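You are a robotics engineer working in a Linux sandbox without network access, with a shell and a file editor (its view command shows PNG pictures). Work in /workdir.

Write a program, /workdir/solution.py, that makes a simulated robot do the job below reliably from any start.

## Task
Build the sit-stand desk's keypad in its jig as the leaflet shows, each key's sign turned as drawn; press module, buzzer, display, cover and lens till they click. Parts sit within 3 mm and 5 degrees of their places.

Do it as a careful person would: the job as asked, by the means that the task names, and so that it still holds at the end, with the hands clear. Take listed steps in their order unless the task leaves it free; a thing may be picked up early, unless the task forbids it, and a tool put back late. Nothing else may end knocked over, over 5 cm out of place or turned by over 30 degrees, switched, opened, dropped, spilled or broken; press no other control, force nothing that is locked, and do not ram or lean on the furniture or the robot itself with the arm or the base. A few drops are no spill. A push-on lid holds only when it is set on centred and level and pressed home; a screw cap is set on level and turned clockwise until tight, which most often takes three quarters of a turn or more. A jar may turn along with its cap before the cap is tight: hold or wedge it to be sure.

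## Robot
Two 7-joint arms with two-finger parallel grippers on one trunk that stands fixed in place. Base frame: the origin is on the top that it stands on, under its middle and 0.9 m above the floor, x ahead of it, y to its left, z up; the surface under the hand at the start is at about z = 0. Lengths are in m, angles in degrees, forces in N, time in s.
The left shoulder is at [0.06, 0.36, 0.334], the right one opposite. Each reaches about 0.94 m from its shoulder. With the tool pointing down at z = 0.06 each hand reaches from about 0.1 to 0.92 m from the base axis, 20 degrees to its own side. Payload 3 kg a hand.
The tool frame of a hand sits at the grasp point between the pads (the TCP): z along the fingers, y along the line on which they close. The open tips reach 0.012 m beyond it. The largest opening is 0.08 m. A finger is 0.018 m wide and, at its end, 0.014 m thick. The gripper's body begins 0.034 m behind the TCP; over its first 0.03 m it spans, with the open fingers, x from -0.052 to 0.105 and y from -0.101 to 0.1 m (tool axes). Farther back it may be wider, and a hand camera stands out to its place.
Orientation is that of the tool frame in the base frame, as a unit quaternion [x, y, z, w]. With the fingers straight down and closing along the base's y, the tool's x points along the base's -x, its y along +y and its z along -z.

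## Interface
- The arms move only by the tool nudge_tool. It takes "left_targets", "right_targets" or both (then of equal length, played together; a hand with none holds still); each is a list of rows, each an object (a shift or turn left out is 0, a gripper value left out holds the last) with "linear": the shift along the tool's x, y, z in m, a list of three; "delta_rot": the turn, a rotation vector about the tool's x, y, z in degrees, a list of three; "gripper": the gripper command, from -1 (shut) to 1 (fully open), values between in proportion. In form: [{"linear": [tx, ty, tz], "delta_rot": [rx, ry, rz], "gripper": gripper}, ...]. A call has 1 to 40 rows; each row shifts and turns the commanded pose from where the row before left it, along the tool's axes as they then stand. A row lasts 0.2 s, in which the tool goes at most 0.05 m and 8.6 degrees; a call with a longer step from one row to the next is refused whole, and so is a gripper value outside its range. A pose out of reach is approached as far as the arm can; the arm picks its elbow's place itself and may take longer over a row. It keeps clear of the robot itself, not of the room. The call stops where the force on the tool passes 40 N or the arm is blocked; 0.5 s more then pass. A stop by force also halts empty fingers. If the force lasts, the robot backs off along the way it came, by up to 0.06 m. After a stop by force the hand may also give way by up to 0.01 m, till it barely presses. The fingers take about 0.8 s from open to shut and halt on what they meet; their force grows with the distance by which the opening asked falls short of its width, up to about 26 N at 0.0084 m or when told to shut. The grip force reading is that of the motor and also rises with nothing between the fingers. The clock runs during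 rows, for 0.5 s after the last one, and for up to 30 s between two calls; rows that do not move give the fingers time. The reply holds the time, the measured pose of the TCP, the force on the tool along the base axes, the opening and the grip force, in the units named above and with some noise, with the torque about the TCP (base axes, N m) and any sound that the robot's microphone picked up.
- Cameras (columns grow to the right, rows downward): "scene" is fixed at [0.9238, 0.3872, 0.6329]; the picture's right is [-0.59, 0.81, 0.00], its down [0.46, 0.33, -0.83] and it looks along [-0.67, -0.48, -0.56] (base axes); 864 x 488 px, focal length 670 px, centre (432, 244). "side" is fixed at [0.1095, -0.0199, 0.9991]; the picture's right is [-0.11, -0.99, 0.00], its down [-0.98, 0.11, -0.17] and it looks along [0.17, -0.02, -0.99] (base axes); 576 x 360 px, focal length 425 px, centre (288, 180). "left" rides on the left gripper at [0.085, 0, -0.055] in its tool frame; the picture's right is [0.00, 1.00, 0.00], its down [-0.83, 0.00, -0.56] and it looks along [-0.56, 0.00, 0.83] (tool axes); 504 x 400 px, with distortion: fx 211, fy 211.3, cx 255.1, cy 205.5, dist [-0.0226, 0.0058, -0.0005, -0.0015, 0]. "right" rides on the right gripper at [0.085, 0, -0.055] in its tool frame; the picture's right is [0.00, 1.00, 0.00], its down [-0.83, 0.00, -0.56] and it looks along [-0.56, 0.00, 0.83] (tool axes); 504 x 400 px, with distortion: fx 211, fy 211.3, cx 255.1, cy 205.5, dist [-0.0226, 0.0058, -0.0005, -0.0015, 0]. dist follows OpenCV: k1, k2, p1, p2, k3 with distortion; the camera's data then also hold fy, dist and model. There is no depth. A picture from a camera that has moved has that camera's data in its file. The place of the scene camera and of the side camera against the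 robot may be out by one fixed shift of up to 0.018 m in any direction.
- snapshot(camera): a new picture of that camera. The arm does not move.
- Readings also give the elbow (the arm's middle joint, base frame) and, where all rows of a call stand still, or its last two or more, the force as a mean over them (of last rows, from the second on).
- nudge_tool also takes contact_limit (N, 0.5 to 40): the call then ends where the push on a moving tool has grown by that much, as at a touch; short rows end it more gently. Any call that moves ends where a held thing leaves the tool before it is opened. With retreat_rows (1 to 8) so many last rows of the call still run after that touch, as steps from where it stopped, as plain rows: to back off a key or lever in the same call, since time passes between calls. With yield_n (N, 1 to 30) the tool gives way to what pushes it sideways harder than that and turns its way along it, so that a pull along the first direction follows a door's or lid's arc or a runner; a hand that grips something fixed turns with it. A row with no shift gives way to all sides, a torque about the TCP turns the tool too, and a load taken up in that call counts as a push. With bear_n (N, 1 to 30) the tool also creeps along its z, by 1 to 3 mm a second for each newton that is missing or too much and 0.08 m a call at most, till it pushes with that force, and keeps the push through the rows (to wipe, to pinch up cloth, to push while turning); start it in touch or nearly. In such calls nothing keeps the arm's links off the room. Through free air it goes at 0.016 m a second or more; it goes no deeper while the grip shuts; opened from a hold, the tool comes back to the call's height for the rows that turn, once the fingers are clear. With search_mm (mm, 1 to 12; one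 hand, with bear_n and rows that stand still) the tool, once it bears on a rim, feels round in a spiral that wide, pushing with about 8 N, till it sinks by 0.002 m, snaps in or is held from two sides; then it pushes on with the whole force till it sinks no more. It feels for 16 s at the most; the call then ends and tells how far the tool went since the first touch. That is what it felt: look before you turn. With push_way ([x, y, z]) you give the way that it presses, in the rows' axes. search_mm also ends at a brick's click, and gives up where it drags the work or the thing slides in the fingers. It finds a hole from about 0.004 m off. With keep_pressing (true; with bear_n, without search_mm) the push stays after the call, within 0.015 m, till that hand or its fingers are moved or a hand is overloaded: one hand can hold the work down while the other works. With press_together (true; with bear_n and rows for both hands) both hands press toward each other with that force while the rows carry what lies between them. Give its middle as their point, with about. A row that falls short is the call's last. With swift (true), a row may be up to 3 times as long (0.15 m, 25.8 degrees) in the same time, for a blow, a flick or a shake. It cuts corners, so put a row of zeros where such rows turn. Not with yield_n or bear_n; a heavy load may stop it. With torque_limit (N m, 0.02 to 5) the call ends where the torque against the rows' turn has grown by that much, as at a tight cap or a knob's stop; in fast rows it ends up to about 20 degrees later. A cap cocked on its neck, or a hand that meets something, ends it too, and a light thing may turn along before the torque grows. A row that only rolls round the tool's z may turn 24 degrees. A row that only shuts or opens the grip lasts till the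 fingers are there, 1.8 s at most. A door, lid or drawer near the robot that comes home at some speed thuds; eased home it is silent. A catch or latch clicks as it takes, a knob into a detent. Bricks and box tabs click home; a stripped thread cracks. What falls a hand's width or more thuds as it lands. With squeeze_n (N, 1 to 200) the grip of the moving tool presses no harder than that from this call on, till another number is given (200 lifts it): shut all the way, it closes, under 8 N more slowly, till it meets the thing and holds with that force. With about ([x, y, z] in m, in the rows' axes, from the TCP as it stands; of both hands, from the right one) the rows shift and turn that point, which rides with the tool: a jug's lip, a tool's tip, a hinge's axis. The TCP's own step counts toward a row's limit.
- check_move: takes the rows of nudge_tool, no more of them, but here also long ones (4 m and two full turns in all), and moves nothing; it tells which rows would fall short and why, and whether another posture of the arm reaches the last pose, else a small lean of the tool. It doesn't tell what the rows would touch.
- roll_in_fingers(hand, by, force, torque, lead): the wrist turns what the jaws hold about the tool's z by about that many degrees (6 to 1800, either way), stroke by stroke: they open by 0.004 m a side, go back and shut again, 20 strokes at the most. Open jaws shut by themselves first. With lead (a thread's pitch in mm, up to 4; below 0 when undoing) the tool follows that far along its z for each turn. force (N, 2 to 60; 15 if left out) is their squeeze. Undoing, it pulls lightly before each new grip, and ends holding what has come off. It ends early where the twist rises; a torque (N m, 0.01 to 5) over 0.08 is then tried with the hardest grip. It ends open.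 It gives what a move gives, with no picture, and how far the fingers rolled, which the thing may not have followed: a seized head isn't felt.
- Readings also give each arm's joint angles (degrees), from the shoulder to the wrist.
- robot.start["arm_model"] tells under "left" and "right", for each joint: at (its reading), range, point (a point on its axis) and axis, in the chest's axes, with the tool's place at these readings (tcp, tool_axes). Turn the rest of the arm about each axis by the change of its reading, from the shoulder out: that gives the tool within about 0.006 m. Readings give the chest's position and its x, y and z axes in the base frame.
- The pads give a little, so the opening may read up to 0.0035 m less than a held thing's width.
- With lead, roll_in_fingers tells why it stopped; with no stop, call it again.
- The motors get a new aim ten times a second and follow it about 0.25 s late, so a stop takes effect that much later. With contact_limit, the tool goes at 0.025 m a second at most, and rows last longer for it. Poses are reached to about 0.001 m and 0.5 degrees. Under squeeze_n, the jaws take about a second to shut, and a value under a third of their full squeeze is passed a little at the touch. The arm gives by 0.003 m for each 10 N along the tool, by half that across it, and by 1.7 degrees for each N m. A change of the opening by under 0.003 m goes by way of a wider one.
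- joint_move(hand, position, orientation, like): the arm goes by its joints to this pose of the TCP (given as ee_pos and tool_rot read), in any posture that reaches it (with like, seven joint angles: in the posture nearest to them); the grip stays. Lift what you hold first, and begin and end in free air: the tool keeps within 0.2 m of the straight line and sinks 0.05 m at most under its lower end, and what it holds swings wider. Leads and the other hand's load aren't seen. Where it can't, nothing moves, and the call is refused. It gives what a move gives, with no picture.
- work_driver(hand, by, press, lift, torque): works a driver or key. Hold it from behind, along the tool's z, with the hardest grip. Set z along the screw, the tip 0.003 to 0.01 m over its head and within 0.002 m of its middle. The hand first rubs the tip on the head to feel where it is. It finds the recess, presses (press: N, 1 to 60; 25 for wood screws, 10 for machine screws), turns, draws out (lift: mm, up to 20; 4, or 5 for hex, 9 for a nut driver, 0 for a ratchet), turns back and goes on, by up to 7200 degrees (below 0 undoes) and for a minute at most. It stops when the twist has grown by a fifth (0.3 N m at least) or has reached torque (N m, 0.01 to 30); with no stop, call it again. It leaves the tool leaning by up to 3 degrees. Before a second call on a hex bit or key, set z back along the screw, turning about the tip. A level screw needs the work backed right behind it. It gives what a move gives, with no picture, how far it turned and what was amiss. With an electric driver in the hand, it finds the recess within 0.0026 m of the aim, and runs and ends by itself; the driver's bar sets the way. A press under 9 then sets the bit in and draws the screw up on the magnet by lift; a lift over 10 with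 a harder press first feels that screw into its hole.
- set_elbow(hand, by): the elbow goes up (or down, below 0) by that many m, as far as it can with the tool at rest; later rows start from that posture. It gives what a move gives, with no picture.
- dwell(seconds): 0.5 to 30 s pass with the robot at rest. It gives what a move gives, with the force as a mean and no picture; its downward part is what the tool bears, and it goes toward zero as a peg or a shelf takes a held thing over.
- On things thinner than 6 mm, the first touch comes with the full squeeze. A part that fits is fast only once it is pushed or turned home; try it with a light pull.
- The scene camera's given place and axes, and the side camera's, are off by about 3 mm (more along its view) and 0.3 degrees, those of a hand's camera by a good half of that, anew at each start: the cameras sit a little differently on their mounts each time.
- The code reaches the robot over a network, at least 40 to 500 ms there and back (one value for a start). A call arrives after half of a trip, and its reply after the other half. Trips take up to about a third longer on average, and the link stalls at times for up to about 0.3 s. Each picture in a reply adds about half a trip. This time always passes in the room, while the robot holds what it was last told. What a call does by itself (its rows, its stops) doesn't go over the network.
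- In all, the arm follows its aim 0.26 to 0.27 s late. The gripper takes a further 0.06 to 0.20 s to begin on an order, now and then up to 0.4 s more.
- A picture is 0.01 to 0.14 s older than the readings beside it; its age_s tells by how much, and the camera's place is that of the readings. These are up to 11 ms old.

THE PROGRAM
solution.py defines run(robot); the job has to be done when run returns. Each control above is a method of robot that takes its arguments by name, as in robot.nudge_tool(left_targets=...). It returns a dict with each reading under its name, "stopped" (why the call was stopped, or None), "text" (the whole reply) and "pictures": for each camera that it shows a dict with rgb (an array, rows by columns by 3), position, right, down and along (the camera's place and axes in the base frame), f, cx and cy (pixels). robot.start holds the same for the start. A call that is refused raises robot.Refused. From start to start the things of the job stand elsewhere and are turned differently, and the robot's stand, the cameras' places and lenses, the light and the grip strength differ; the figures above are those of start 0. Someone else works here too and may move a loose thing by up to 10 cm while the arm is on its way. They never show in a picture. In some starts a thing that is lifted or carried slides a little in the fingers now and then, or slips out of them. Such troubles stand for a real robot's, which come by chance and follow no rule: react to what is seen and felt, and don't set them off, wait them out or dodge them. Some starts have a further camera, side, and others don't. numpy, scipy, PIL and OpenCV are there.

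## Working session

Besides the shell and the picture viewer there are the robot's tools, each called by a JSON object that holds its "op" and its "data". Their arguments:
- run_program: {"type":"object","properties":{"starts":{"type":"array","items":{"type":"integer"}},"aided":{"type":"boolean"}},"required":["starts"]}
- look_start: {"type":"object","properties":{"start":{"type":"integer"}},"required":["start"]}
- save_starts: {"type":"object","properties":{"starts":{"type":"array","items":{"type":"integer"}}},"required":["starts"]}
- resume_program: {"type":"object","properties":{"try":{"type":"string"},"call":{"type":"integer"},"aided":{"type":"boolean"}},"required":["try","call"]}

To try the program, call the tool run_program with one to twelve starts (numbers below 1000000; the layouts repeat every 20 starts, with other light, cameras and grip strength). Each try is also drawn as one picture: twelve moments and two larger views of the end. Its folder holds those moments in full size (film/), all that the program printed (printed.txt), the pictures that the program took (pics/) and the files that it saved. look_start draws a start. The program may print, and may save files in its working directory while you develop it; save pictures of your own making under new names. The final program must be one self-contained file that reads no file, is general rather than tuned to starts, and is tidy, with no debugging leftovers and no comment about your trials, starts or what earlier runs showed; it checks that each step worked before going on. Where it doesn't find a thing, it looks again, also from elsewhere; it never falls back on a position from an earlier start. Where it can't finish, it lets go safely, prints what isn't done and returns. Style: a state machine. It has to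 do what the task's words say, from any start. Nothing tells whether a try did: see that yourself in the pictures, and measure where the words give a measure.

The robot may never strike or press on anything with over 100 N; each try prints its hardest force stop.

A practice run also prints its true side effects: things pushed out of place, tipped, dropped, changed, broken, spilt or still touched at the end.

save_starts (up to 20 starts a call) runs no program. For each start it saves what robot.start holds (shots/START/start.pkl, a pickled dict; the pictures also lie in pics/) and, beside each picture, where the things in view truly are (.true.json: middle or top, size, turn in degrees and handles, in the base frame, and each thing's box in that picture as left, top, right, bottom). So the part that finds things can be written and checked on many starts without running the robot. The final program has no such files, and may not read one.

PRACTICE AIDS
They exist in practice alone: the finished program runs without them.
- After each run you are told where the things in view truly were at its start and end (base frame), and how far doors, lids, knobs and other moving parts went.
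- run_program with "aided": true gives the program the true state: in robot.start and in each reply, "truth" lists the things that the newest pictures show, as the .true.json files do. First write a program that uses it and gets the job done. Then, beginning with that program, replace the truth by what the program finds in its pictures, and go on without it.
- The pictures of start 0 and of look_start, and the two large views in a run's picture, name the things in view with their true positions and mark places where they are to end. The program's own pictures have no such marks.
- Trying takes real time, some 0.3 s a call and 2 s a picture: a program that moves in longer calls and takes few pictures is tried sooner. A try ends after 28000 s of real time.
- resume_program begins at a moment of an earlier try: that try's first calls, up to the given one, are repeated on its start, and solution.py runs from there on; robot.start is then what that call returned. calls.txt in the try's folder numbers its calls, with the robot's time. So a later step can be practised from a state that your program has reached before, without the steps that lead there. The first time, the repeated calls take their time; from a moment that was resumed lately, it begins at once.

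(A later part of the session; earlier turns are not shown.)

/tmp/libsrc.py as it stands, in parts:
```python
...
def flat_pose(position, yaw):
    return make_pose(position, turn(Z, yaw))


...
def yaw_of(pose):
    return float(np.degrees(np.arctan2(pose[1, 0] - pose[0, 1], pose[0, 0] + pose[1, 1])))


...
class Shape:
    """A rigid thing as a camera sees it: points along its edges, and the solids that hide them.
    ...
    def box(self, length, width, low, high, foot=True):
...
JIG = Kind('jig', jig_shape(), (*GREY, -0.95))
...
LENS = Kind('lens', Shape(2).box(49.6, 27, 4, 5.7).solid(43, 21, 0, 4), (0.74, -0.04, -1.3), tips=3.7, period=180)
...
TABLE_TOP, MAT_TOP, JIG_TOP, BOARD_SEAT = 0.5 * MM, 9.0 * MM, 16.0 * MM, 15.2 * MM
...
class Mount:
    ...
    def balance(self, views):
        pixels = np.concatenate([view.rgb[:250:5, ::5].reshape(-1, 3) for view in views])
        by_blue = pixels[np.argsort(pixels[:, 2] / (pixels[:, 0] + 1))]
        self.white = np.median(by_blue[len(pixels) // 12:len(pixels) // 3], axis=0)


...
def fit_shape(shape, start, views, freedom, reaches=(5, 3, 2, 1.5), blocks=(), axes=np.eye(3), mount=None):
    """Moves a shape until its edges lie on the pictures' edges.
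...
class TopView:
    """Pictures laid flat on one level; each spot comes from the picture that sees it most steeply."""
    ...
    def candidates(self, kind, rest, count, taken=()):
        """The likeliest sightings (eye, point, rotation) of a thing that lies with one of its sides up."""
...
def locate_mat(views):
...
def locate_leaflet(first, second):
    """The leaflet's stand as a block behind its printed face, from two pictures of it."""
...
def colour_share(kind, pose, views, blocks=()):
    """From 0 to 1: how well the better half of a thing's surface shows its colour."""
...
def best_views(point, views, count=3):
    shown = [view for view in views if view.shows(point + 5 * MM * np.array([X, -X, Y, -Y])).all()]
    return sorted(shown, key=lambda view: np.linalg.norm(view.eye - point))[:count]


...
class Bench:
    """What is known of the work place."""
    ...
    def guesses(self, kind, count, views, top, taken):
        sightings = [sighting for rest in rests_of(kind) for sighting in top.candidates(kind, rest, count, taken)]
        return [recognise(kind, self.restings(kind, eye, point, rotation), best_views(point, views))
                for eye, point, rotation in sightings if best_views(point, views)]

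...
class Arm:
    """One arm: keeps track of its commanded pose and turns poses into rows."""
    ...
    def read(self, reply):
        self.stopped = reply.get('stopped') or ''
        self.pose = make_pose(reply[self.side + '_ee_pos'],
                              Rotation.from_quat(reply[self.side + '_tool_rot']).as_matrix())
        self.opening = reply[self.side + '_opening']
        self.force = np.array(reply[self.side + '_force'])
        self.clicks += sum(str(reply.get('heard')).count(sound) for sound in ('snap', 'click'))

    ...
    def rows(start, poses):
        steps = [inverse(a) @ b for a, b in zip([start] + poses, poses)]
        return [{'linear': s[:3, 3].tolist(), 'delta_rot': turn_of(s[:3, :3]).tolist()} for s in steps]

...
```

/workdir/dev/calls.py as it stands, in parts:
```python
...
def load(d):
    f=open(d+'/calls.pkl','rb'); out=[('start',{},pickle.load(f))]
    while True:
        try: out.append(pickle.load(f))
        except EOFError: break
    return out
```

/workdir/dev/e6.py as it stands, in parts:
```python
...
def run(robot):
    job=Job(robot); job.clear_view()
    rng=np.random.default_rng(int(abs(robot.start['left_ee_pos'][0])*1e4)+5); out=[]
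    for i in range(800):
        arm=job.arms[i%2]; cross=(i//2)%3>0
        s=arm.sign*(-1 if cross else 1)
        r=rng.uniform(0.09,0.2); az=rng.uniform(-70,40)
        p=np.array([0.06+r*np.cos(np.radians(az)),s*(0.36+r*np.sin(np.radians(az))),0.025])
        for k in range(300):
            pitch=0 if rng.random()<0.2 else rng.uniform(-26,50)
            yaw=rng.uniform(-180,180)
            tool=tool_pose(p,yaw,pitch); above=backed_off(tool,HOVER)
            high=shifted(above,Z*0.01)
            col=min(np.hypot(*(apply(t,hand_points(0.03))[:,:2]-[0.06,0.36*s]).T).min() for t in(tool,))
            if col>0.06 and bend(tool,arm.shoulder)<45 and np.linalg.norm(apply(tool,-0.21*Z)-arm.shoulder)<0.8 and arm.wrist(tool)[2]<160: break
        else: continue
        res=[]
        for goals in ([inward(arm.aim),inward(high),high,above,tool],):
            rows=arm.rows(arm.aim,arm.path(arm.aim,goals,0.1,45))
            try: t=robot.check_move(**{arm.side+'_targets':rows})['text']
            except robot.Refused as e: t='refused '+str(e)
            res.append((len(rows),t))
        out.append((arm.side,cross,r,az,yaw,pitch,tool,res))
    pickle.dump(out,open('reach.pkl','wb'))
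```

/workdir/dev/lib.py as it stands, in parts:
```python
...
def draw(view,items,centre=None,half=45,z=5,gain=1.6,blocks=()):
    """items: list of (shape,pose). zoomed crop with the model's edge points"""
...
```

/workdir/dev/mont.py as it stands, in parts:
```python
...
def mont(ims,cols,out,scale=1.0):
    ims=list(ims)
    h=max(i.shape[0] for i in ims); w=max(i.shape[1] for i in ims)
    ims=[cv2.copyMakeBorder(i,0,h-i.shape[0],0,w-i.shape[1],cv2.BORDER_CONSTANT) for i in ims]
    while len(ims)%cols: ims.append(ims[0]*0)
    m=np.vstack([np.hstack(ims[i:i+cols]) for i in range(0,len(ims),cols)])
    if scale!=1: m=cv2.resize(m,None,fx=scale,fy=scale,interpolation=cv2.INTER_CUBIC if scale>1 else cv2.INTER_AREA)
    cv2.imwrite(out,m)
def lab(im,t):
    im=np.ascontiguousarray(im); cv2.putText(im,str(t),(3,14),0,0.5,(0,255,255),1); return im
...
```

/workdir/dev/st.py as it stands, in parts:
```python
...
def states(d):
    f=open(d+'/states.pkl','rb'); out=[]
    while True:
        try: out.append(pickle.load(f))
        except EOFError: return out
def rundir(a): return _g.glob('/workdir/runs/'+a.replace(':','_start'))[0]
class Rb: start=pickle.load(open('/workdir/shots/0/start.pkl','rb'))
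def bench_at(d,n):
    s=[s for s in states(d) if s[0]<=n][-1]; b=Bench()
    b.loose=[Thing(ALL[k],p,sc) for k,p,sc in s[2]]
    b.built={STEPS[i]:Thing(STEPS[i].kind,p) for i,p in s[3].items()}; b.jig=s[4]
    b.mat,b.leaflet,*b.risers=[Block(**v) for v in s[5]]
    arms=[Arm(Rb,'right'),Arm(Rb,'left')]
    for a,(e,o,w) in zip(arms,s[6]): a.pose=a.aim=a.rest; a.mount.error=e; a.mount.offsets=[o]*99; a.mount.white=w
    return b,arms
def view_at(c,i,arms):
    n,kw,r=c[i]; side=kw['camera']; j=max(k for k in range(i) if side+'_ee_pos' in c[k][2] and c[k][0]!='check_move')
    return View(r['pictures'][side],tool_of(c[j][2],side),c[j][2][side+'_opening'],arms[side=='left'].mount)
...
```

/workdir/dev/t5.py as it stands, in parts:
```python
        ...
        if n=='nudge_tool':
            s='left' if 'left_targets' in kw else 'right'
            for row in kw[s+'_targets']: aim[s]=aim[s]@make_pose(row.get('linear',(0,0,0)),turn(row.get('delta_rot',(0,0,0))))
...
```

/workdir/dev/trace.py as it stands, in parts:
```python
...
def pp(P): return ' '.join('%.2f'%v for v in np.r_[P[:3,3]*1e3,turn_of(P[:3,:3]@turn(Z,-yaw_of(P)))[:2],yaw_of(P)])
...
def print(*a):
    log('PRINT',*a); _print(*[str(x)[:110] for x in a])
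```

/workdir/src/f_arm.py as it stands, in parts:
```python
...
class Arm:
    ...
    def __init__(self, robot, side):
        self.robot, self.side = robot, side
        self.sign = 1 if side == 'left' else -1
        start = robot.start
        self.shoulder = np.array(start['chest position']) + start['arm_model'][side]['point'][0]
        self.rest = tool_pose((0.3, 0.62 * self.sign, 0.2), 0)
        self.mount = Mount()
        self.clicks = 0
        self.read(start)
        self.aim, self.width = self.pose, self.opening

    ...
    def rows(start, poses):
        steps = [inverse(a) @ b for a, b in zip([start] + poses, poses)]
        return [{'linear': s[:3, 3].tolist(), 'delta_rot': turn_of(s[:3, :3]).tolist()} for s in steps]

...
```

```bash
cd /workdir && cat runs/017_start23/log.txt | cut -c1-220 | head -70; cat dev/calls.py; cat dev/replay.py; ls runs/017_start23 | head -20
```

```text
CLEAR_VIEW #0 t=0 cpu=0 right 
FIND_LEAFLET #2 t=9.1 cpu=0 left 
SURVEY #10 t=15.9 cpu=1 right 
   [47 check] right hand would fall short: row 2, 3, 4, 5, 6, 7 (row 2: joint 2, 4 at its end (1 is at the shoulder); short by 0.009 m and 2.0 d
SURVEY #85 t=63.9 cpu=9 left 
   [122 check] left hand would fall short: row 2, 3, 4, 5, 6 (row 2: the arm would meet the robot's body; short by 0.082 m and 22.0 degrees; anot
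SURVEY #160 t=119.9 cpu=17 right 
   [193 check] right hand would fall short: row 2 (row 2: joint 2, 4 at its end (1 is at the shoulder); short by 0.012 m and 0.0 degrees; no clea
   [194 check] right hand would fall short: row 6 (row 6: joint 2, 4 at its end (1 is at the shoulder); short by 0.012 m and 0.0 degrees; no clea
   [199 check] right hand would fall short: row 2, 3, 4, 5, 6 (row 2: the arm would meet the robot's body; short by 0.071 m and 21.0 degrees; ano
   [235 check] left hand would fall short: row 3, 4 (row 3: joint 2, 4 at its end (1 is at the shoulder); short by 0.004 m and 0.0 degrees; no cl
   [236 check] left hand would fall short: row 5, 6 (row 5: the arm would meet the robot's body; short by 0.015 m and 0.0 degrees; no clear postu
   [237 check] left hand would fall short: row 5, 6 (row 5: the arm would meet the robot's body; short by 0.015 m and 0.0 degrees; no clear postu
   [239 nudge] left hand out of reach, approached as far as the arm can: row 11 (row 11: the arm would meet the robot's body; short by 0.016 m and 0.0 degrees)
PRINT Preparing: the hand did not arrive
RECOVER #239 t=175.6 cpu=17 left 
LEAVE #240 t=176.4 cpu=17 left 
   [241 check] left hand would fall short: row 2, 3, 4, 5, 6 (row 2: the arm would meet the robot's body; short by 0.072 m and 20.0 degrees; anot
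PRINT Not done: circuit board, radio module, buzzer, display, key dome, key dome, key dome, key dome, key frame, arrow key, arrow key, sit key, stand key, cover, lens
real s 205 cpu s 17 calls 243
import pickle
def load(d):
    f=open(d+'/calls.pkl','rb'); out=[('start',{},pickle.load(f))]
    while True:
        try: out.append(pickle.load(f))
        except EOFError: break
    return out
# runs solution.py against a recorded try, as far as the calls agree (finds Python errors, reproduces decisions)
import sys,os,runpy; sys.path.insert(0,'/workdir/dev')
from calls import load
c=load(sys.argv[1]); os.makedirs('/tmp/rp',exist_ok=True); os.chdir('/tmp/rp')
class R:
    class Refused(Exception): pass
    start=c[0][2]; i=0
    def __getattr__(s,name):
        def f(**kw):
            s.i+=1
            if s.i>=len(c) or c[s.i][0]!=name: print('diverged at',s.i,name); os._exit(0)
            return c[s.i][2]
        return f
runpy.run_path('/workdir/solution.py')['run'](R())
calls.pkl
calls.txt
film
film.png
log.txt
pics
printed.txt
solution.py
states.pkl
```

```bash
cd /workdir && sed -n 385,470p runs/017_start39/log.txt | cut -c1-200
```

```text
   feel True  {'limit': 8, 'step': 0.004} 430.20 -84.60 38.00 -0.08 -0.24 -89.92 [-0.5, -0.4, -0.9]
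CARRY #656 t=610.6 cpu=47 left cover
   inhand [-0.1, 0.1, -0.1] [-0.0, -0.2, 0.1] 0.76 211
   inhand [-0.6, 0.1, 0.1] [-0.0, -0.1, 0.1] 0.74 211
   guide key frame 29.77 0.88 1.13 0.02 -0.17 -0.08
INSERT #659 t=613.1 cpu=47 left cover
   settle [0.5, -0.1, 0.3] 0.4
   [664 nudge] heard: snap
   feel False   -0.24 -0.48 0.90 -0.32 -0.09 0.04 [-1.5, 0.8, -0.4]
   bear None 14  -0.26 -0.51 0.80 -0.08 -0.01 0.12 [-0.9, -0.7, 2.1]
CHECK #668 t=624.4 cpu=47 left cover
   guide key frame 29.77 0.88 1.13 0.02 -0.17 -0.08
   placed cover -0.10 -0.67 0.65 -1.60 -0.01 -0.06 0.71 2
NEXT_STEP #673 t=626.5 cpu=47 left cover
CHOOSE_GRASP #673 t=626.5 cpu=47 left lens
   plan left lens shift cost 0.6 open 41 grasp 340.44 -212.01 27.86 0.00 -0.00 -89.90
INSPECT #674 t=626.5 cpu=47 left lens
   measure lens 339.97 -212.60 15.97 -0.48 1.53 89.61 0.74 moved 1.3 2
CHOOSE_GRASP #682 t=633.3 cpu=47 left lens
   plan left lens shift cost -1.0 open 41 grasp 340.26 -212.56 26.81 0.01 1.52 -90.40
PICK #683 t=633.3 cpu=47 left lens
   feel True  {'limit': 4, 'step': 0.004} 339.90 -212.90 34.20 0.01 1.46 -90.65 [1.0, -0.2, 0.7]
   settle [0.3, 0.2, -0.4] 0.5
   feel True  {'limit': 4} 340.20 -212.80 27.10 -0.16 1.95 -90.16 [-0.4, 0.2, 0.9]
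   closed 33.9
PRINT lens: the fingers did not close on it
RECOVER #690 t=642.7 cpu=47 left lens
CHOOSE_GRASP #691 t=644.0 cpu=47 left lens
   plan left lens shift cost 0.7 open 64 grasp 340.10 -212.51 26.81 -0.49 0.00 179.62
INSPECT #692 t=644.0 cpu=48 left lens
   measure lens 339.58 -212.10 15.79 -0.28 -0.53 90.26 0.77 moved 0.7 2
CHOOSE_GRASP #700 t=652.2 cpu=48 left lens
   plan left lens shift cost -1.0 open 64 grasp 339.53 -212.05 26.64 -0.28 -0.00 -179.74
PICK #701 t=652.2 cpu=48 left lens
   feel True  {'limit': 4, 'step': 0.004} 338.90 -212.00 34.40 -0.34 0.46 179.89 [0.2, -0.1, -0.8]
   settle [0.3, 0.2, 0.1] 0.2
   feel True  {'limit': 4} 339.70 -212.90 25.60 -0.23 -0.12 -179.66 [0.2, 0.0, 0.1]
   closed 49.1
   feel True  {'limit': 8, 'step': 0.004} 339.70 -212.80 38.50 -0.23 -0.12 -179.66 [-0.2, 0.3, 0.5]
LAY_DOWN #708 t=661.2 cpu=48 left lens
   feel False   355.50 59.40 20.70 -0.16 0.16 -90.16 [0.0, 0.4, 0.5]
CHOOSE_GRASP #714 t=669.3 cpu=48 left lens
   plan left lens shift cost -1.5 open 64 grasp 355.50 59.11 21.74 0.00 0.16 -90.16
INSPECT #715 t=669.3 cpu=48 left lens
   measure lens 355.34 59.15 8.02 0.89 0.78 179.87 0.88 moved 2.9 2
CHOOSE_GRASP #722 t=673.5 cpu=48 left lens
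   plan left lens shift cost -1.5 open 64 grasp 355.54 59.07 22.87 0.00 0.79 -90.13
PICK #723 t=673.5 cpu=49 left lens
   feel True  {'limit': 4, 'step': 0.004} 355.60 60.20 30.30 -0.08 0.73 -90.32 [-0.3, -1.3, -0.4]
   settle [-0.0, -0.7, 0.4] 0.3
   feel True  {'limit': 4} 355.70 58.90 23.20 0.16 0.81 -89.84 [-0.3, 0.7, 0.1]
   closed 49.0
   feel True  {'limit': 8, 'step': 0.004} 355.70 58.50 35.20 0.32 0.81 -89.84 [0.5, -0.6, -0.1]
LAY_DOWN #731 t=683.8 cpu=49 left lens
   [735 nudge] stopped in row 2 (left hand): the held thing left the tool; the commanded pose is now the measured one
   feel False   354.10 61.40 36.10 -0.08 -0.08 -89.92 [0.0, -0.7, 0.3]
CHOOSE_GRASP #737 t=689.5 cpu=49 left lens
   plan left lens shift cost -1.5 open 64 grasp 354.11 61.40 31.87 0.00 -0.08 -89.92
INSPECT #738 t=689.5 cpu=49 left lens
   measure lens 355.33 61.84 7.72 0.89 0.44 -179.76 0.88 moved 13.4 2
CHOOSE_GRASP #745 t=693.7 cpu=49 left lens
   plan left lens shift cost -1.4 open 64 grasp 355.44 61.76 22.57 -0.00 0.43 -89.75
PICK #746 t=693.7 cpu=49 left lens
   feel True  {'limit': 4, 'step': 0.004} 355.70 61.90 30.10 -0.16 -0.00 -89.68 [-0.4, -0.3, 0.1]
   settle [0.3, 0.1, -0.4] 0.4
   feel True  {'limit': 4} 355.30 61.40 22.90 0.24 0.73 -89.60 [0.1, -0.7, -0.7]
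   closed 48.9
   feel True  {'limit': 8, 'step': 0.004} 355.80 62.10 34.40 0.24 0.73 -89.60 [0.9, 0.1, -0.5]
LAY_DOWN #754 t=703.9 cpu=49 left lens
   feel False   355.30 58.90 22.90 -0.08 -0.08 -90.16 [0.4, 0.4, 1.6]
CHOOSE_GRASP #760 t=710.1 cpu=49 left lens
   plan left lens shift cost -1.5 open 64 grasp 355.30 59.10 22.67 -0.00 -0.08 -90.16
INSPECT #761 t=710.1 cpu=49 left lens
   measure lens 354.94 59.46 7.73 0.57 -0.07 -179.39 0.85 moved 0.5 2
CHOOSE_GRASP #768 t=714.3 cpu=50 left lens
   plan left lens shift cost -1.5 open 64 grasp 354.92 59.41 22.58 0.00 -0.08 -89.39
PICK #769 t=714.3 cpu=50 left lens
   feel True  {'limit': 4, 'step': 0.004} 354.20 60.70 30.30 0.24 -0.08 -89.19 [0.6, 0.4, 0.5]
   settle [-0.1, -0.3, -0.4] 0.5
   feel True  {'limit': 4} 355.50 59.40 21.30 -0.32 -0.33 -89.60 [0.2, -0.1, 0.0]
   closed 49.0
   feel True  {'limit': 8, 'step': 0.004} 354.70 59.40 33.30 -0.32 -0.33 -89.60 [0.1, -0.2, -0.4]
LAY_DOWN #777 t=724.5 cpu=50 left lens
   feel False   354.40 59.90 21.30 0.08 -0.08 -89.68 [0.5, -0.7, 0.2]
CHOOSE_GRASP #783 t=731.1 cpu=50 left lens
   plan left lens shift cost -1.5 open 64 grasp 354.40 59.98 22.58 0.00 -0.08 -89.68
```

```bash
cd /workdir && cat > dev/s1.py <<'EOF'
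exec(open('/workdir/dev/st.py').read())
c=load(rundir('017:23'))
arms=[Arm(Rb,'right'),Arm(Rb,'left')]
idx=[i for i in range(len(c)) if c[i][0]=='snapshot']
V={i:view_at(c,i,arms) for i in idx if i<=85}
lf=locate_leaflet(*[V[i] for i in idx[:2]])
views=[V[i] for i in idx if 10<i<=85]
for a in arms:
    a.mount.balance([v for v in views if v.mount is a.mount]); print(a.mount.white)
mat=locate_mat(views); print(mat)
b=Bench(); b.mat=mat; b.leaflet=lf; print(pp(lf.pose),lf.half)
top=TopView(views,JIG_TOP)
cv2.imwrite('/tmp/a.png',cv2.resize(cv2.convertScaleAbs(top.rgb[::-1,::-1,::-1].transpose(1,0,2),alpha=170),None,fx=1.5,fy=1.5))
for e,p,r in top.candidates(JIG,np.eye(3),4,[lf]): print(p,yaw_of(r))
for g in b.guesses(JIG,3,views,top,[lf]): print(pp(g.pose),g.score,colour_share(JIG,g.pose,best_views(g.centre,views)))
EOF
python3 dev/s1.py
```

```text
[131.4653   120.832565  96.107124]
[135.19077  128.03409  102.808876]
Block(pose=array([[ 2.22044605e-16, -1.00000000e+00,  0.00000000e+00,
         3.33750000e-01],
       [ 1.00000000e+00,  2.22044605e-16,  0.00000000e+00,
         4.87500000e-02],
       [ 0.00000000e+00,  0.00000000e+00,  1.00000000e+00,
        -9.91000000e-01],
       [ 0.00000000e+00,  0.00000000e+00,  0.00000000e+00,
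         1.00000000e+00]]), half=array([0.3105, 0.141 , 1.    ]), round=False)
642.89 -23.06 113.55 0.47 30.00 -0.89 [0.05       0.22105345 0.16      ]
[0.249 0.048 0.016] 89.7887323943662
[0.318 0.024 0.016] 89.7887323943662
[ 0.429  -0.0855  0.016 ] 89.7887323943662
[0.318 0.087 0.016] 89.7887323943662
248.00 47.90 13.65 0.04 -5.97 -89.90 0.48524642428048087 0.7025217127218473
317.58 26.53 15.84 -0.00 -0.00 -89.98 0.1653872190256502 0.17593456721402542
424.84 -84.07 13.43 0.15 11.34 90.00 0.29842956758929656 0.8686133169494262
```

View /tmp/a.png

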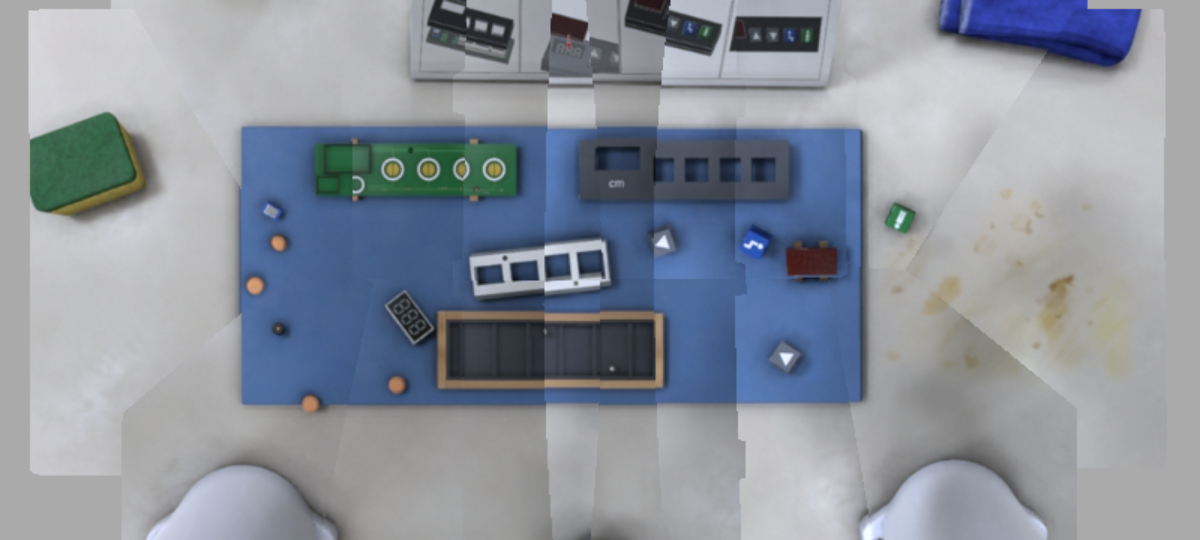

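```bash
cd /workdir && cat > dev/s2.py <<'EOF'
exec(open('/workdir/dev/st.py').read())
d=rundir('017:39'); c=load(d)
b,arms=bench_at(d,722)
lens=[t for t in b.loose if t.kind is LENS][0]
b2,_=bench_at(d,682); l2=[t for t in b2.loose if t.kind is LENS][0]
ims=[]
for i in range(674,723):
    if c[i][0]=='snapshot':
        v=view_at(c,i,arms); L=lens if i>714 else l2
        ims.append(lab(draw(v,[(None,L.pose)],half=(75,55),z=4,gain=2.2),str(i)))
print(len(ims))
cv2.imwrite('/tmp/a.png',mont(ims,3))
EOF
cat dev/mont.py; python3 dev/s2.py; grep -h -A8 '"display lens"' shots/19/pics/000_scene.true.json | head -30; python3 -c "
import json
for t in json.load(open('/workdir/shots/19/pics/000_scene.true.json'))['things']:
    if 'lens' in t['name'] or 'cover' in t['name']: print(t)"
```

```text
import pickle,cv2,numpy as np,sys
def mont(ims,cols,out,scale=1.0):
    ims=list(ims)
    h=max(i.shape[0] for i in ims); w=max(i.shape[1] for i in ims)
    ims=[cv2.copyMakeBorder(i,0,h-i.shape[0],0,w-i.shape[1],cv2.BORDER_CONSTANT) for i in ims]
    while len(ims)%cols: ims.append(ims[0]*0)
    m=np.vstack([np.hstack(ims[i:i+cols]) for i in range(0,len(ims),cols)])
    if scale!=1: m=cv2.resize(m,None,fx=scale,fy=scale,interpolation=cv2.INTER_CUBIC if scale>1 else cv2.INTER_AREA)
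    cv2.imwrite(out,m)
def lab(im,t):
    im=np.ascontiguousarray(im); cv2.putText(im,str(t),(3,14),0,0.5,(0,255,255),1); return im
if __name__=='__main__':
    sh=pickle.load(open(sys.argv[1],'rb')); a,b,c=map(int,sys.argv[2:5])
    mont([lab(s['pic']['rgb'][:330,:,::-1].copy(),f"{i+a} {s['tag']}") for i,s in enumerate(sh[a:b])],c,'v/a.png',float(sys.argv[5]) if len(sys.argv)>5 else 1)
6
{"time_s": 0.0, "things": [{"name": "circuit board", "centre": [0.43, 0.185, 0.019], "size": [0.202, 0.05, 0.005], "yaw": -90.0, "tilt": 0, "foot_top_z": [0.016, 0.021], "box": [453, 368, 616, 460]}, {"name": "key dome", "centre": [0.485, 0.179, 0.005], "size": [0.016, 0.016, 0.01], "yaw": 150.0, "tilt": 0, "foot_top_z": [0.0, 0.01], "box": [502, 439, 515, 453]}, {"name": "key dome", "centre": [0.337, 0.37, 0.005], "size": [0.016, 0.016, 0.01], "yaw": 180.0, "tilt": 0, "foot_top_z": [0.0, 0.01], "box": [689, 419, 704, 433]}, {"name": "key dome", "centre": [0.315, -0.045, 0.013], "size": [0.016, 0.016, 0.01], "yaw": 170.0, "tilt": 0, "foot_top_z": [0.008, 0.018], "box": [417, 296, 427, 306]}, {"name": "key dome", "centre": [0.294, 0.183, 0.013], "size": [0.016, 0.016, 0.01], "yaw": 8.0, "tilt": 0, "foot_top_z": [0.008, 0.018], "box": [563, 341, 575, 352]}, {"name": "key frame", "centre": [0.34, 0.085, 0.013], "size": [0.135, 0.046, 0.011], "yaw": -90.0, "tilt": 0, "foot_top_z": [0.008, 0.019], "box": [443, 313, 543, 372]}, {"name": "arrow keycap", "centre": [0.228, -0.242, 0.016], "size": [0.026, 0.026, 0.016], "yaw": -56.0, "tilt": 0, "foot_top_z": [0.008, 0.025], "box": [342, 225, 358, 241]}, {"name": "arrow keycap", "centre": [0.337, -0.084, 0.016], "size": [0.026, 0.026, 0.016], "yaw": -79.0, "tilt": 0, "foot_top_z": [0.008, 0.025], "box": [382, 289, 404, 310]}, {"name": "sit keycap",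 "centre": [0.202, -0.12, 0.016], "size": [0.026, 0.026, 0.016], "yaw": -5.0, "tilt": 0, "foot_top_z": [0.008, 0.025], "box": [408, 237, 429, 256]}, {"name": "stand keycap", "centre": [0.284, -0.1, 0.016], "size": [0.026, 0.026, 0.016], "yaw": 119.0, "tilt": 0, "foot_top_z": [0.008, 0.025], "box": [394, 268, 411, 285]}, {"name": "radio module", "centre": [0.291, 0.255, 0.013], "size": [0.018, 0.012, 0.01], "yaw": 126.0, "tilt": 0, "foot_top_z": [0.008, 0.018], "box": [611, 358, 628, 370]}, {"name": "buzzer", "centre": [0.371, 0.286, 0.013], "size": [0.012, 0.012, 0.01], "yaw": 24.0, "tilt": 0, "foot_top_z": [0.008, 0.018], "box": [619, 407, 630, 419]}, {"name": "height display", "centre": [0.365, 0.226, 0.013], "size": [0.046, 0.024, 0.01], "yaw": 167.0, "tilt": 0, "foot_top_z": [0.008, 0.018], "box": [563, 375, 598, 408]}, {"name": "keypad cover", "centre": [0.43, -0.085, 0.015], "size": [0.21, 0.058, 0.014], "yaw": -90.0, "tilt": 0, "foot_top_z": [0.008, 0.022], "box": [286, 297, 431, 381]}, {"name": "display lens", "centre": [0.34, -0.212, 0.019], "size": [0.05, 0.027, 0.006], "yaw": -90.0, "tilt": 0, "foot_top_z": [0.016, 0.022], "box": [306, 261, 341, 281]}, {"name": "spray bottle trigger", "centre": [0.69, 0.33, 0.225], "handles": [[0.69, 0.323, 0.22]], "moves": "turns", "axis": [1.0, -0.02, 0.0], "pivot": [0.69, 0.334, 0.248], "now": -0.0, "shut_open": [0.0, 20.0]}]}
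{'name': 'keypad cover', 'centre': [0.43, -0.085, 0.015], 'size': [0.21, 0.058, 0.014], 'yaw': -90.0, 'tilt': 0, 'foot_top_z': [0.008, 0.022], 'box': [286, 297, 431, 381]}
{'name': 'display lens', 'centre': [0.34, -0.212, 0.019], 'size': [0.05, 0.027, 0.006], 'yaw': -90.0, 'tilt': 0, 'foot_top_z': [0.016, 0.022], 'box': [306, 261, 341, 281]}Traceback (most recent call last):
  File "/workdir/dev/s2.py", line 12, in <module>
    cv2.imwrite('/tmp/a.png',mont(ims,3))
                             ~~~~^^^^^^^
TypeError: mont() missing 1 required positional argument: 'out'
```

View /tmp/a.png

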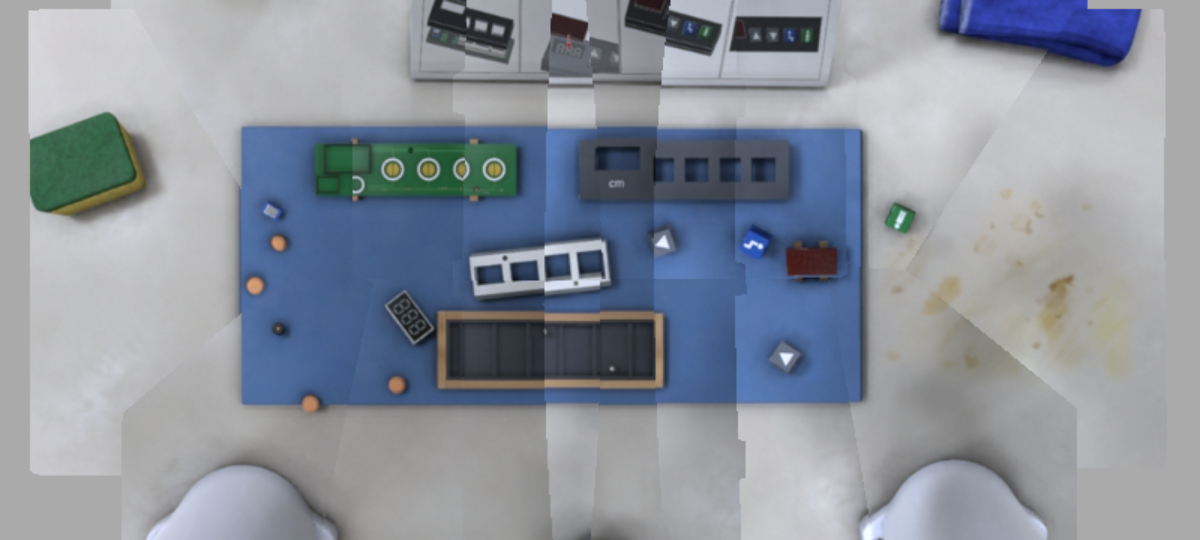

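```bash
cd /workdir && sed -i "s#cv2.imwrite('/tmp/a.png',mont(ims,3))#mont(ims,3,'/tmp/a.png')#" dev/s2.py && python3 dev/s2.py
```

```text
6
```

View /tmp/a.png

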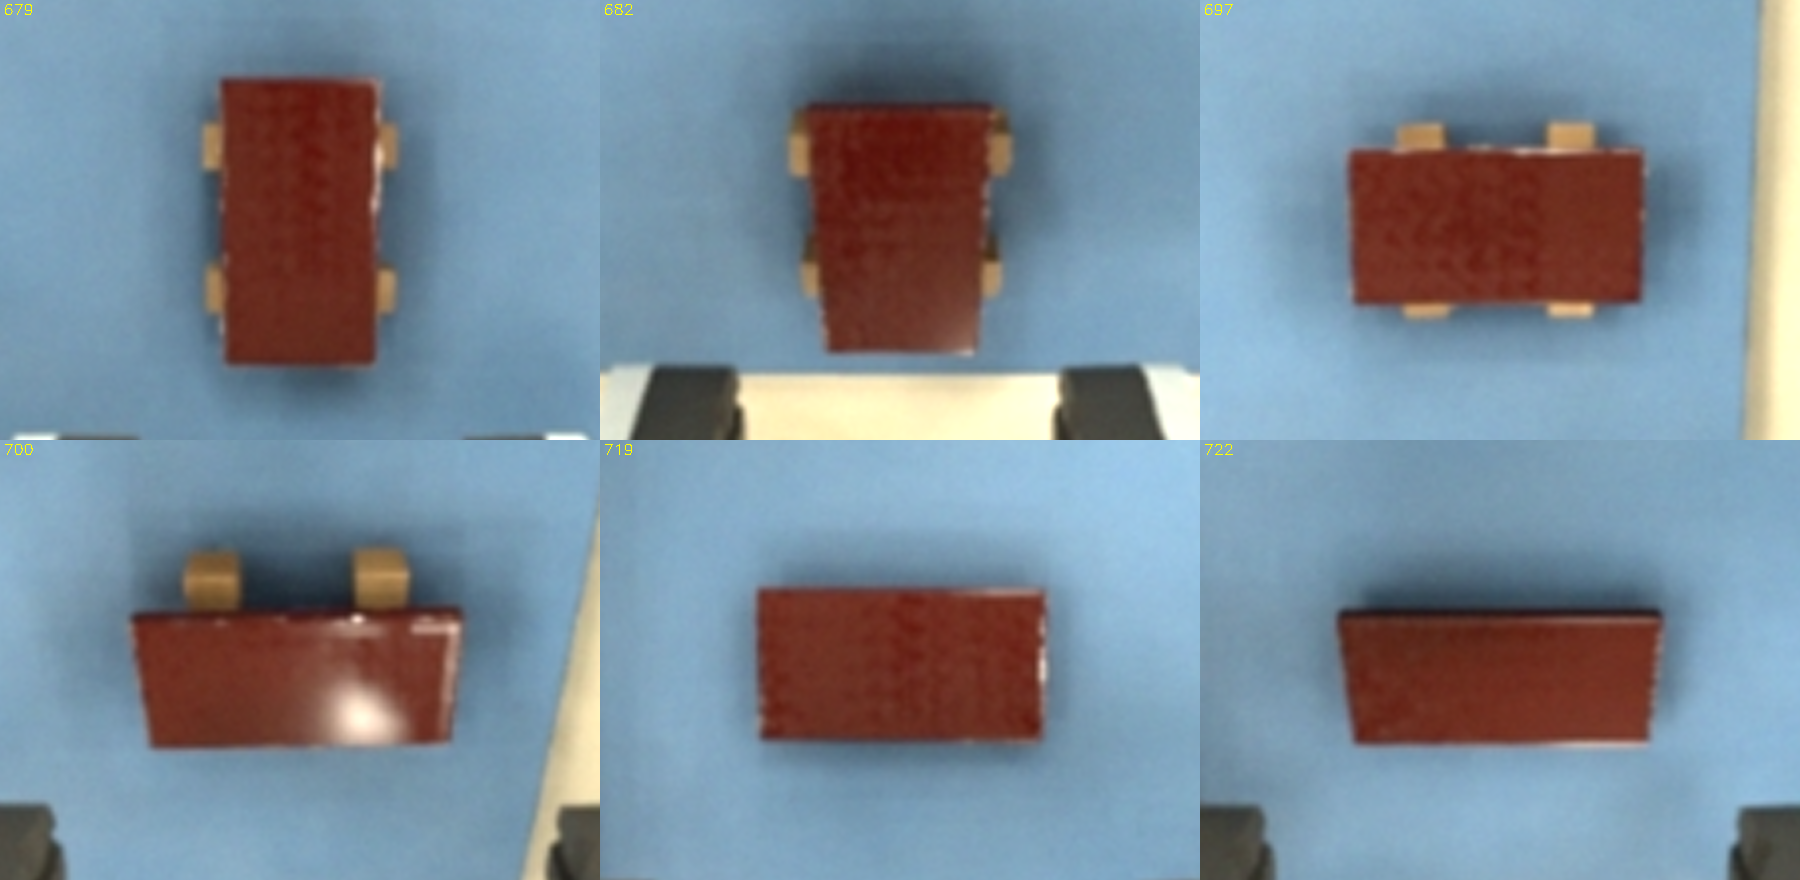

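```bash
cd /workdir && cat > dev/s3.py <<'EOF'
exec(open('/workdir/dev/st.py').read())
d=rundir('017:39'); c=load(d)
S=states(d)
sets=[]
for s in S:
    n=s[0]
    if n>675 and s[1]=='CHOOSE_GRASP' and c[n][0]=='snapshot':
        b,arms=bench_at(d,n); L=[t for t in b.loose if t.kind is LENS]
        if not L: continue
        ii=[i for i in range(n-6,n+1) if c[i][0]=='snapshot'][-2:]
        sets.append((L[0].pose,[view_at(c,i,arms) for i in ii]))
sets=sets[:6]
res=[]
for Ln in (49,49.5,50):
  for W in (26.5,27,27.5):
    for lo,hi in ((4,5.7),(3.5,5.5),(3,5),(3,4.6),(3.5,5),(4,6),(2.5,4.5),(3,5.5)):
        sh=Shape(2).box(Ln,W,lo,hi); sc=[]
        for P,V in sets:
            P0=flat_pose([*P[:2,3],0.017 if P[2,3]>0.012 else 0.009],yaw_of(P))
            f=fit_shape(sh,P0,V,(2,2,0.01,0.01,0.01,3),(3,2,1.5)); sc.append(f.score)
        res.append((np.mean(sc),Ln,W,lo,hi,np.round(sc,2)))
for r in sorted(res,key=lambda r:-r[0])[:10]: print(r)
EOF
python3 dev/s3.py
```

```text
(np.float64(0.8398565238039787), 49.5, 26.5, 2.5, 4.5, array([0.74, 0.77, 0.85, 0.91, 0.88, 0.89]))
(np.float64(0.8284264854935589), 49, 26.5, 3, 5, array([0.66, 0.79, 0.89, 0.9 , 0.85, 0.88]))
(np.float64(0.8237393039942722), 49.5, 26.5, 3, 5, array([0.73, 0.78, 0.87, 0.88, 0.83, 0.85]))
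(np.float64(0.8207415386140618), 49.5, 27, 2.5, 4.5, array([0.72, 0.76, 0.83, 0.88, 0.84, 0.89]))
(np.float64(0.8197151563492121), 49, 26.5, 2.5, 4.5, array([0.67, 0.75, 0.84, 0.9 , 0.88, 0.88]))
(np.float64(0.8056602064690273), 49.5, 27, 3, 4.6, array([0.7 , 0.76, 0.85, 0.85, 0.82, 0.85]))
(np.float64(0.8043491197103526), 49.5, 26.5, 3, 4.6, array([0.72, 0.74, 0.84, 0.86, 0.83, 0.84]))
(np.float64(0.8027107278387446), 49, 27, 3, 5, array([0.66, 0.75, 0.87, 0.86, 0.81, 0.87]))
(np.float64(0.8017190808127994), 49, 27, 2.5, 4.5, array([0.66, 0.74, 0.82, 0.87, 0.83, 0.88]))
(np.float64(0.7997644433179013), 49, 26.5, 3, 5.5, array([0.68, 0.76, 0.86, 0.88, 0.78, 0.84]))
```

```bash
cd /workdir && ls runs/017_start39/film runs/017_start39/pics | head -40; ls v | head -30; tail -5 runs/017_start39/printed.txt
```

```text
runs/017_start39/film:
00_0s.png
01_42s.png
02_69s.png
03_111s.png
04_162s.png
05_229s.png
06_287s.png
07_395s.png
08_489s.png
09_678s.png
10_792s.png
11_919s.png

runs/017_start39/pics:
000_left.json
000_left.png
000_right.json
000_right.png
000_scene.json
000_scene.png
000_side.json
000_side.png
007_right.json
007_right.png
012_right.json
012_right.png
016_right.json
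016_right.png
021_right.json
021_right.png
025_right.json
025_right.png
030_right.json
030_right.png
034_right.json
034_right.png
038_right.json
038_right.png
043_right.json
a.png
b.png
reach.png
sc0.png
sc1.png
arrow key: the hand did not arrive
lens: the fingers did not close on it
Not done: lens
```

```bash
cd /workdir && grep -n -B9 "no free way" runs/017_start2[01]/log.txt | cut -c1-210 | head -40; grep -n -B8 -A3 "did not arrive" runs/017_start39/log.txt | cut -c1-260; python3 dev/summ.py 017
```

```text
runs/017_start20/log.txt-390-RECOVER #792 t=1031.2 cpu=76 left cover
runs/017_start20/log.txt-391-CHOOSE_GRASP #793 t=1041.5 cpu=76 left cover
runs/017_start20/log.txt-392-SEARCH #793 t=1041.5 cpu=76 left cover
runs/017_start20/log.txt-393-   [830 check] left hand would fall short: row 2, 3, 4, 5, 6 (row 2: joint 2, 4 at its end (1 is at the shoulder); short by 0.075 m and 22.0 degr
runs/017_start20/log.txt-394-   [831 check] left hand would fall short: row 2, 3, 4, 5, 6, 7, 8, 9, 10 (row 2: the arm would meet the robot's body; short by 0.009 m and 0.0 d
runs/017_start20/log.txt-395-   [832 check] left hand would fall short: row 3 (row 3: the arm would meet the robot's body; short by 0.037 m and 20.0 degrees; another posture 
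runs/017_start20/log.txt-396-   [833 check] left hand would fall short: row 2, 3, 4, 5, 6, 7, 8, 9, 10, 11, 12, 13 (row 2: the arm would meet the robot's body; short by 0.009
runs/017_start20/log.txt-397-   [834 check] left hand would fall short: row 2, 3, 4, 5, 6 (row 2: joint 2, 4 at its end (1 is at the shoulder); short by 0.075 m and 22.0 degr
runs/017_start20/log.txt-398-   [835 check] left hand would fall short: row 2, 3, 4, 5, 6, 7, 8, 9, 10 (row 2: the arm would meet the robot's body; short by 0.009 m and 0.0 d
runs/017_start20/log.txt:399:PRINT cover: no free way for the hand
--
runs/017_start21/log.txt-73-RECOVER #335 t=303.3 cpu=63 right circuit board
runs/017_start21/log.txt-74-CHOOSE_GRASP #336 t=312.1 cpu=63 right circuit board
runs/017_start21/log.txt-75-SEARCH #336 t=312.1 cpu=63 right circuit board
runs/017_start21/log.txt-76-   [373 check] right hand would fall short: row 2, 3, 4, 5, 6 (row 2: joint 2, 4 at its end (1 is at the shoulder); short by 0.079 m and 23.0 deg
runs/017_start21/log.txt-77-   [374 check] right hand would fall short: row 2, 3, 4, 5, 6, 7, 8, 9, 10 (row 2: the arm would meet the robot's body; short by 0.01 m and 0.0 d
runs/017_start21/log.txt-78-   [375 check] right hand would fall short: row 3 (row 3: the arm would meet the robot's body; short by 0.042 m and 22.0 degrees; another posture
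runs/017_start21/log.txt-79-   [376 check] right hand would fall short: row 2, 3, 4, 5, 6, 7, 8, 9, 10, 11, 12, 13 (row 2: the arm would meet the robot's body; short by 0.01
runs/017_start21/log.txt-80-   [377 check] right hand would fall short: row 2, 3, 4, 5, 6 (row 2: joint 2, 4 at its end (1 is at the shoulder); short by 0.079 m and 23.0 deg
runs/017_start21/log.txt-81-   [378 check] right hand would fall short: row 2, 3, 4, 5, 6, 7, 8, 9, 10 (row 2: the arm would meet the robot's body; short by 0.01 m and 0.0 d
runs/017_start21/log.txt:82:PRINT circuit board: no free way for the hand
282-PICK #507 t=470.4 cpu=44 left arrow key
283-   feel True  {'limit': 4, 'step': 0.004} 227.90 -242.10 38.30 0.05 0.10 123.54 [0.6, -0.1, 0.4]
284-   settle [-0.2, 0.1, -0.2] 0.2
285-   feel True  {'limit': 4} 228.00 -242.00 29.30 0.10 -0.05 123.13 [-0.1, -0.5, -0.9]
286-   closed 21.2
287-   feel True  {'limit': 8, 'step': 0.004} 227.70 -242.60 42.20 -0.01 -0.26 123.18 [-0.4, 0.3, -1.3]
288-CARRY #514 t=482.1 cpu=44 left arrow key
289-   [516 nudge] left hand out of reach, approached as far as the arm can: row 1 (row 1: the arm would meet the robot's body; short by 0.02 m and 0.0 degrees)
290:PRINT arrow key: the hand did not arrive
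291-RECOVER #516 t=483.0 cpu=44 left arrow key
292-LAY_DOWN #517 t=484.2 cpu=44 left arrow key
293-   feel False   355.60 60.30 29.20 0.00 0.00 -90.16 [-0.1, -0.5, 0.4]
== 017_start20 real s 1031 cpu s 76 calls 843
  survey 163, board/r 66, module/r 47, buzzer/r 44, display/r 45, dome/r 44, dome/r 42, dome/r 43, dome/l 51, frame/r 63, arrow/r 50 w1, arrow/r 86 w1 [L269 INSPE2 LAY_D1], sit/l 55, stand/l 50 w1, cover/l 230 c14 [L358 RECOV5 SEARC5 L369:there is no way to take it; L375:there is no way to take it; L382:there is no way to take it; L389:there is no way to take it; L399:no free way for the hand]
== 017_start21 real s 374 cpu s 63 calls 386
  survey 114, board/r 222 c14 [L22 INSPE2 LAY_D2 RECOV5 SEARC5 L52:there is no way to take it; L58:there is no way to take it; L65:there is no way to take it; L72:there is no way to take it; L82:no free way for the hand]
== 017_start23 real s 205 cpu s 17 calls 243
  survey 176 c9 [L1 SURVE3 RECOV1 L15:the hand did not arrive; L19:circuit board, radio module, buzzer, display, ke]
== 017_start39 real s 950 cpu s 55 calls 989
  survey 113, board/r 54, module/r 32, buzzer/l 41, display/l 31, dome/l 30, dome/l 27, dome/l 31, dome/l 34, frame/l 36 w1, arrow/l 32 w1, arrow/l 65 w1 [L274 INSPE2 CARRY2 RECOV1 LAY_D1 L290:the hand did not arrive], sit/l 30, stand/l 34, cover/l 37, lens/l 283 [L398 INSPE14 RECOV1 LAY_D12 L410:the fingers did not close on it; L595:lens]
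```

```bash
cd /workdir && cat > dev/s4.py <<'EOF'
exec(open('/workdir/dev/st.py').read())
c=load(rundir('017:39'))
for i in range(513,521):
    n,kw,r=c[i]; rows=kw.get('left_targets',[])
    print(i,n,len(rows),[ (np.round(x.get('linear',0),3).tolist(),np.round(x.get('delta_rot',0),0).tolist()) for x in rows[:4]]); print('   ',r['text'][:700].replace('\n',' | ') if i in(515,516) else (r.get('left_ee_pos'),r.get('left_joint angles')))
c=load(rundir('017:20'))
for i in range(829,836):
    n,kw,r=c[i]; print(i,n,r['text'][:400].replace('\n',' | '))
print([ (c[i][2].get('left_ee_pos'),c[i][2].get('left_joint angles')) for i in range(826,830)])
print(Rb.start['arm_model']['left']['range'])
EOF
python3 dev/s4.py
```

```text
513 nudge_tool 3 [(0, 0), (0, 0), (0, 0)]
    ([0.228, -0.2421, 0.0294], [65.0, 40.8, 9.4, 108.2, -11.7, 32.0, -154.8])
514 nudge_tool 3 [([0.0, -0.0, -0.004], [0.0, 0.0, 0.0]), ([0.0, -0.0, -0.004], [0.0, 0.0, 0.0]), ([0.0, -0.0, -0.004], [0.0, 0.0, 0.0])]
    ([0.2277, -0.2426, 0.0422], [11.5, 94.8, 82.9, 102.9, -96.5, 84.3, -121.7])
515 check_move 6 [([0.0, -0.0, -0.026], [0.0, 0.0, -0.0]), ([-0.055, -0.043, -0.0], [-0.0, -0.0, -37.0]), ([-0.019, -0.068, -0.0], [0.0, -0.0, -37.0]), ([0.025, -0.065, -0.0], [0.0, -0.0, -37.0])]
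    every row is in reach
516 nudge_tool 22 [([0.0, -0.0, -0.026], [0.0, 0.0, -0.0]), ([-0.011, -0.009, -0.0], [-0.0, -0.0, -7.0]), ([-0.01, -0.01, -0.0], [-0.0, -0.0, -7.0]), ([-0.009, -0.011, -0.0], [-0.0, -0.0, -7.0])]
    clock: 483.0 | left_ee_pos: [0.2278, -0.242, 0.0469] | left_tool_rot: [0.88, -0.476, 0.001, -0.002] | left_force: [0.2, 0.0, -0.2] | left_moment: [-0.01, -0.02, 0.01] | left_opening: 0.0211 | left_finger_force: 30.5 | left_joint angles: [11.4, 94.5, 83.2, 103.1, -96.0, 84.5, -121.7] | left_elbow: [0.3515, 0.2162, 0.2985] | left hand out of reach, approached as far as the arm can: row 1 (row 1: the arm would meet the robot's body; short by 0.02 m and 0.0 degrees) | right_ee_pos: [0.2961, -0.6197, 0.2029] | right_tool_rot: [0.001, 1.0, -0.001, 0.0] | right_force: [-0.3, -0.4, 0.4] | right_moment: [0.01, -0.03, 0.01] | right_opening: 0.0176 | right_finger_force: 0.1 | right_joint angles: [-25.1, -23.9, -25.4, 162.9, -15.8, 40
517 nudge_tool 3 [(0, 0), (0, 0), (0, 0)]
    ([0.2277, -0.242, 0.0469], [11.4, 94.5, 83.2, 103.1, -96.0, 84.5, -121.7])
518 check_move 5 [([-0.046, -0.068, -0.004], [-0.0, -0.0, -37.0]), ([0.004, -0.082, -0.004], [-0.0, -0.0, -37.0]), ([0.052, -0.063, -0.004], [-0.0, -0.0, -37.0]), ([0.08, -0.02, -0.004], [0.0, -0.0, -37.0])]
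    (None, None)
519 check_move 6 [([-0.0, -0.0, -0.019], [0.0, -0.0, -0.0]), ([-0.046, -0.068, 0.0], [-0.0, -0.0, -37.0]), ([0.004, -0.082, 0.0], [-0.0, -0.0, -37.0]), ([0.052, -0.063, 0.0], [-0.0, -0.0, -37.0])]
    (None, None)
520 nudge_tool 22 [([-0.0, -0.0, -0.019], [0.0, -0.0, -0.0]), ([-0.009, -0.014, 0.0], [-0.0, -0.0, -7.0]), ([-0.007, -0.015, 0.0], [-0.0, -0.0, -7.0]), ([-0.005, -0.015, 0.0], [-0.0, -0.0, -7.0])]
    ([0.3565, 0.0601, 0.0396], [-42.1, 74.8, 73.7, 142.6, -93.5, 68.1, 8.8])
829 snapshot taken
830 check_move left hand would fall short: row 2, 3, 4, 5, 6 (row 2: joint 2, 4 at its end (1 is at the shoulder); short by 0.075 m and 22.0 degrees; another posture of the arm reaches the last pose)
831 check_move left hand would fall short: row 2, 3, 4, 5, 6, 7, 8, 9, 10 (row 2: the arm would meet the robot's body; short by 0.009 m and 0.0 degrees; another posture of the arm reaches the last pose)
832 check_move left hand would fall short: row 3 (row 3: the arm would meet the robot's body; short by 0.037 m and 20.0 degrees; another posture of the arm reaches the last pose)
833 check_move left hand would fall short: row 2, 3, 4, 5, 6, 7, 8, 9, 10, 11, 12, 13 (row 2: the arm would meet the robot's body; short by 0.009 m and 0.0 degrees; another posture of the arm reaches the last pose)
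834 check_move left hand would fall short: row 2, 3, 4, 5, 6 (row 2: joint 2, 4 at its end (1 is at the shoulder); short by 0.075 m and 22.0 degrees; another posture of the arm reaches the last pose)
835 check_move left hand would fall short: row 2, 3, 4, 5, 6, 7, 8, 9, 10 (row 2: the arm would meet the robot's body; short by 0.009 m and 0.0 degrees; another posture of the arm reaches the last pose)
[(None, None), (None, None), ([0.2487, 0.2993, 0.1166], [-13.5, -87.9, 103.4, 173.8, 69.0, 82.7, -94.2]), (None, None)]
[[-164.0, 164.0], [-99.0, 99.0], [-164.0, 164.0], [6.0, 174.0], [-164.0, 164.0], [-33.0, 179.0], [-209.0, 119.0]]
```

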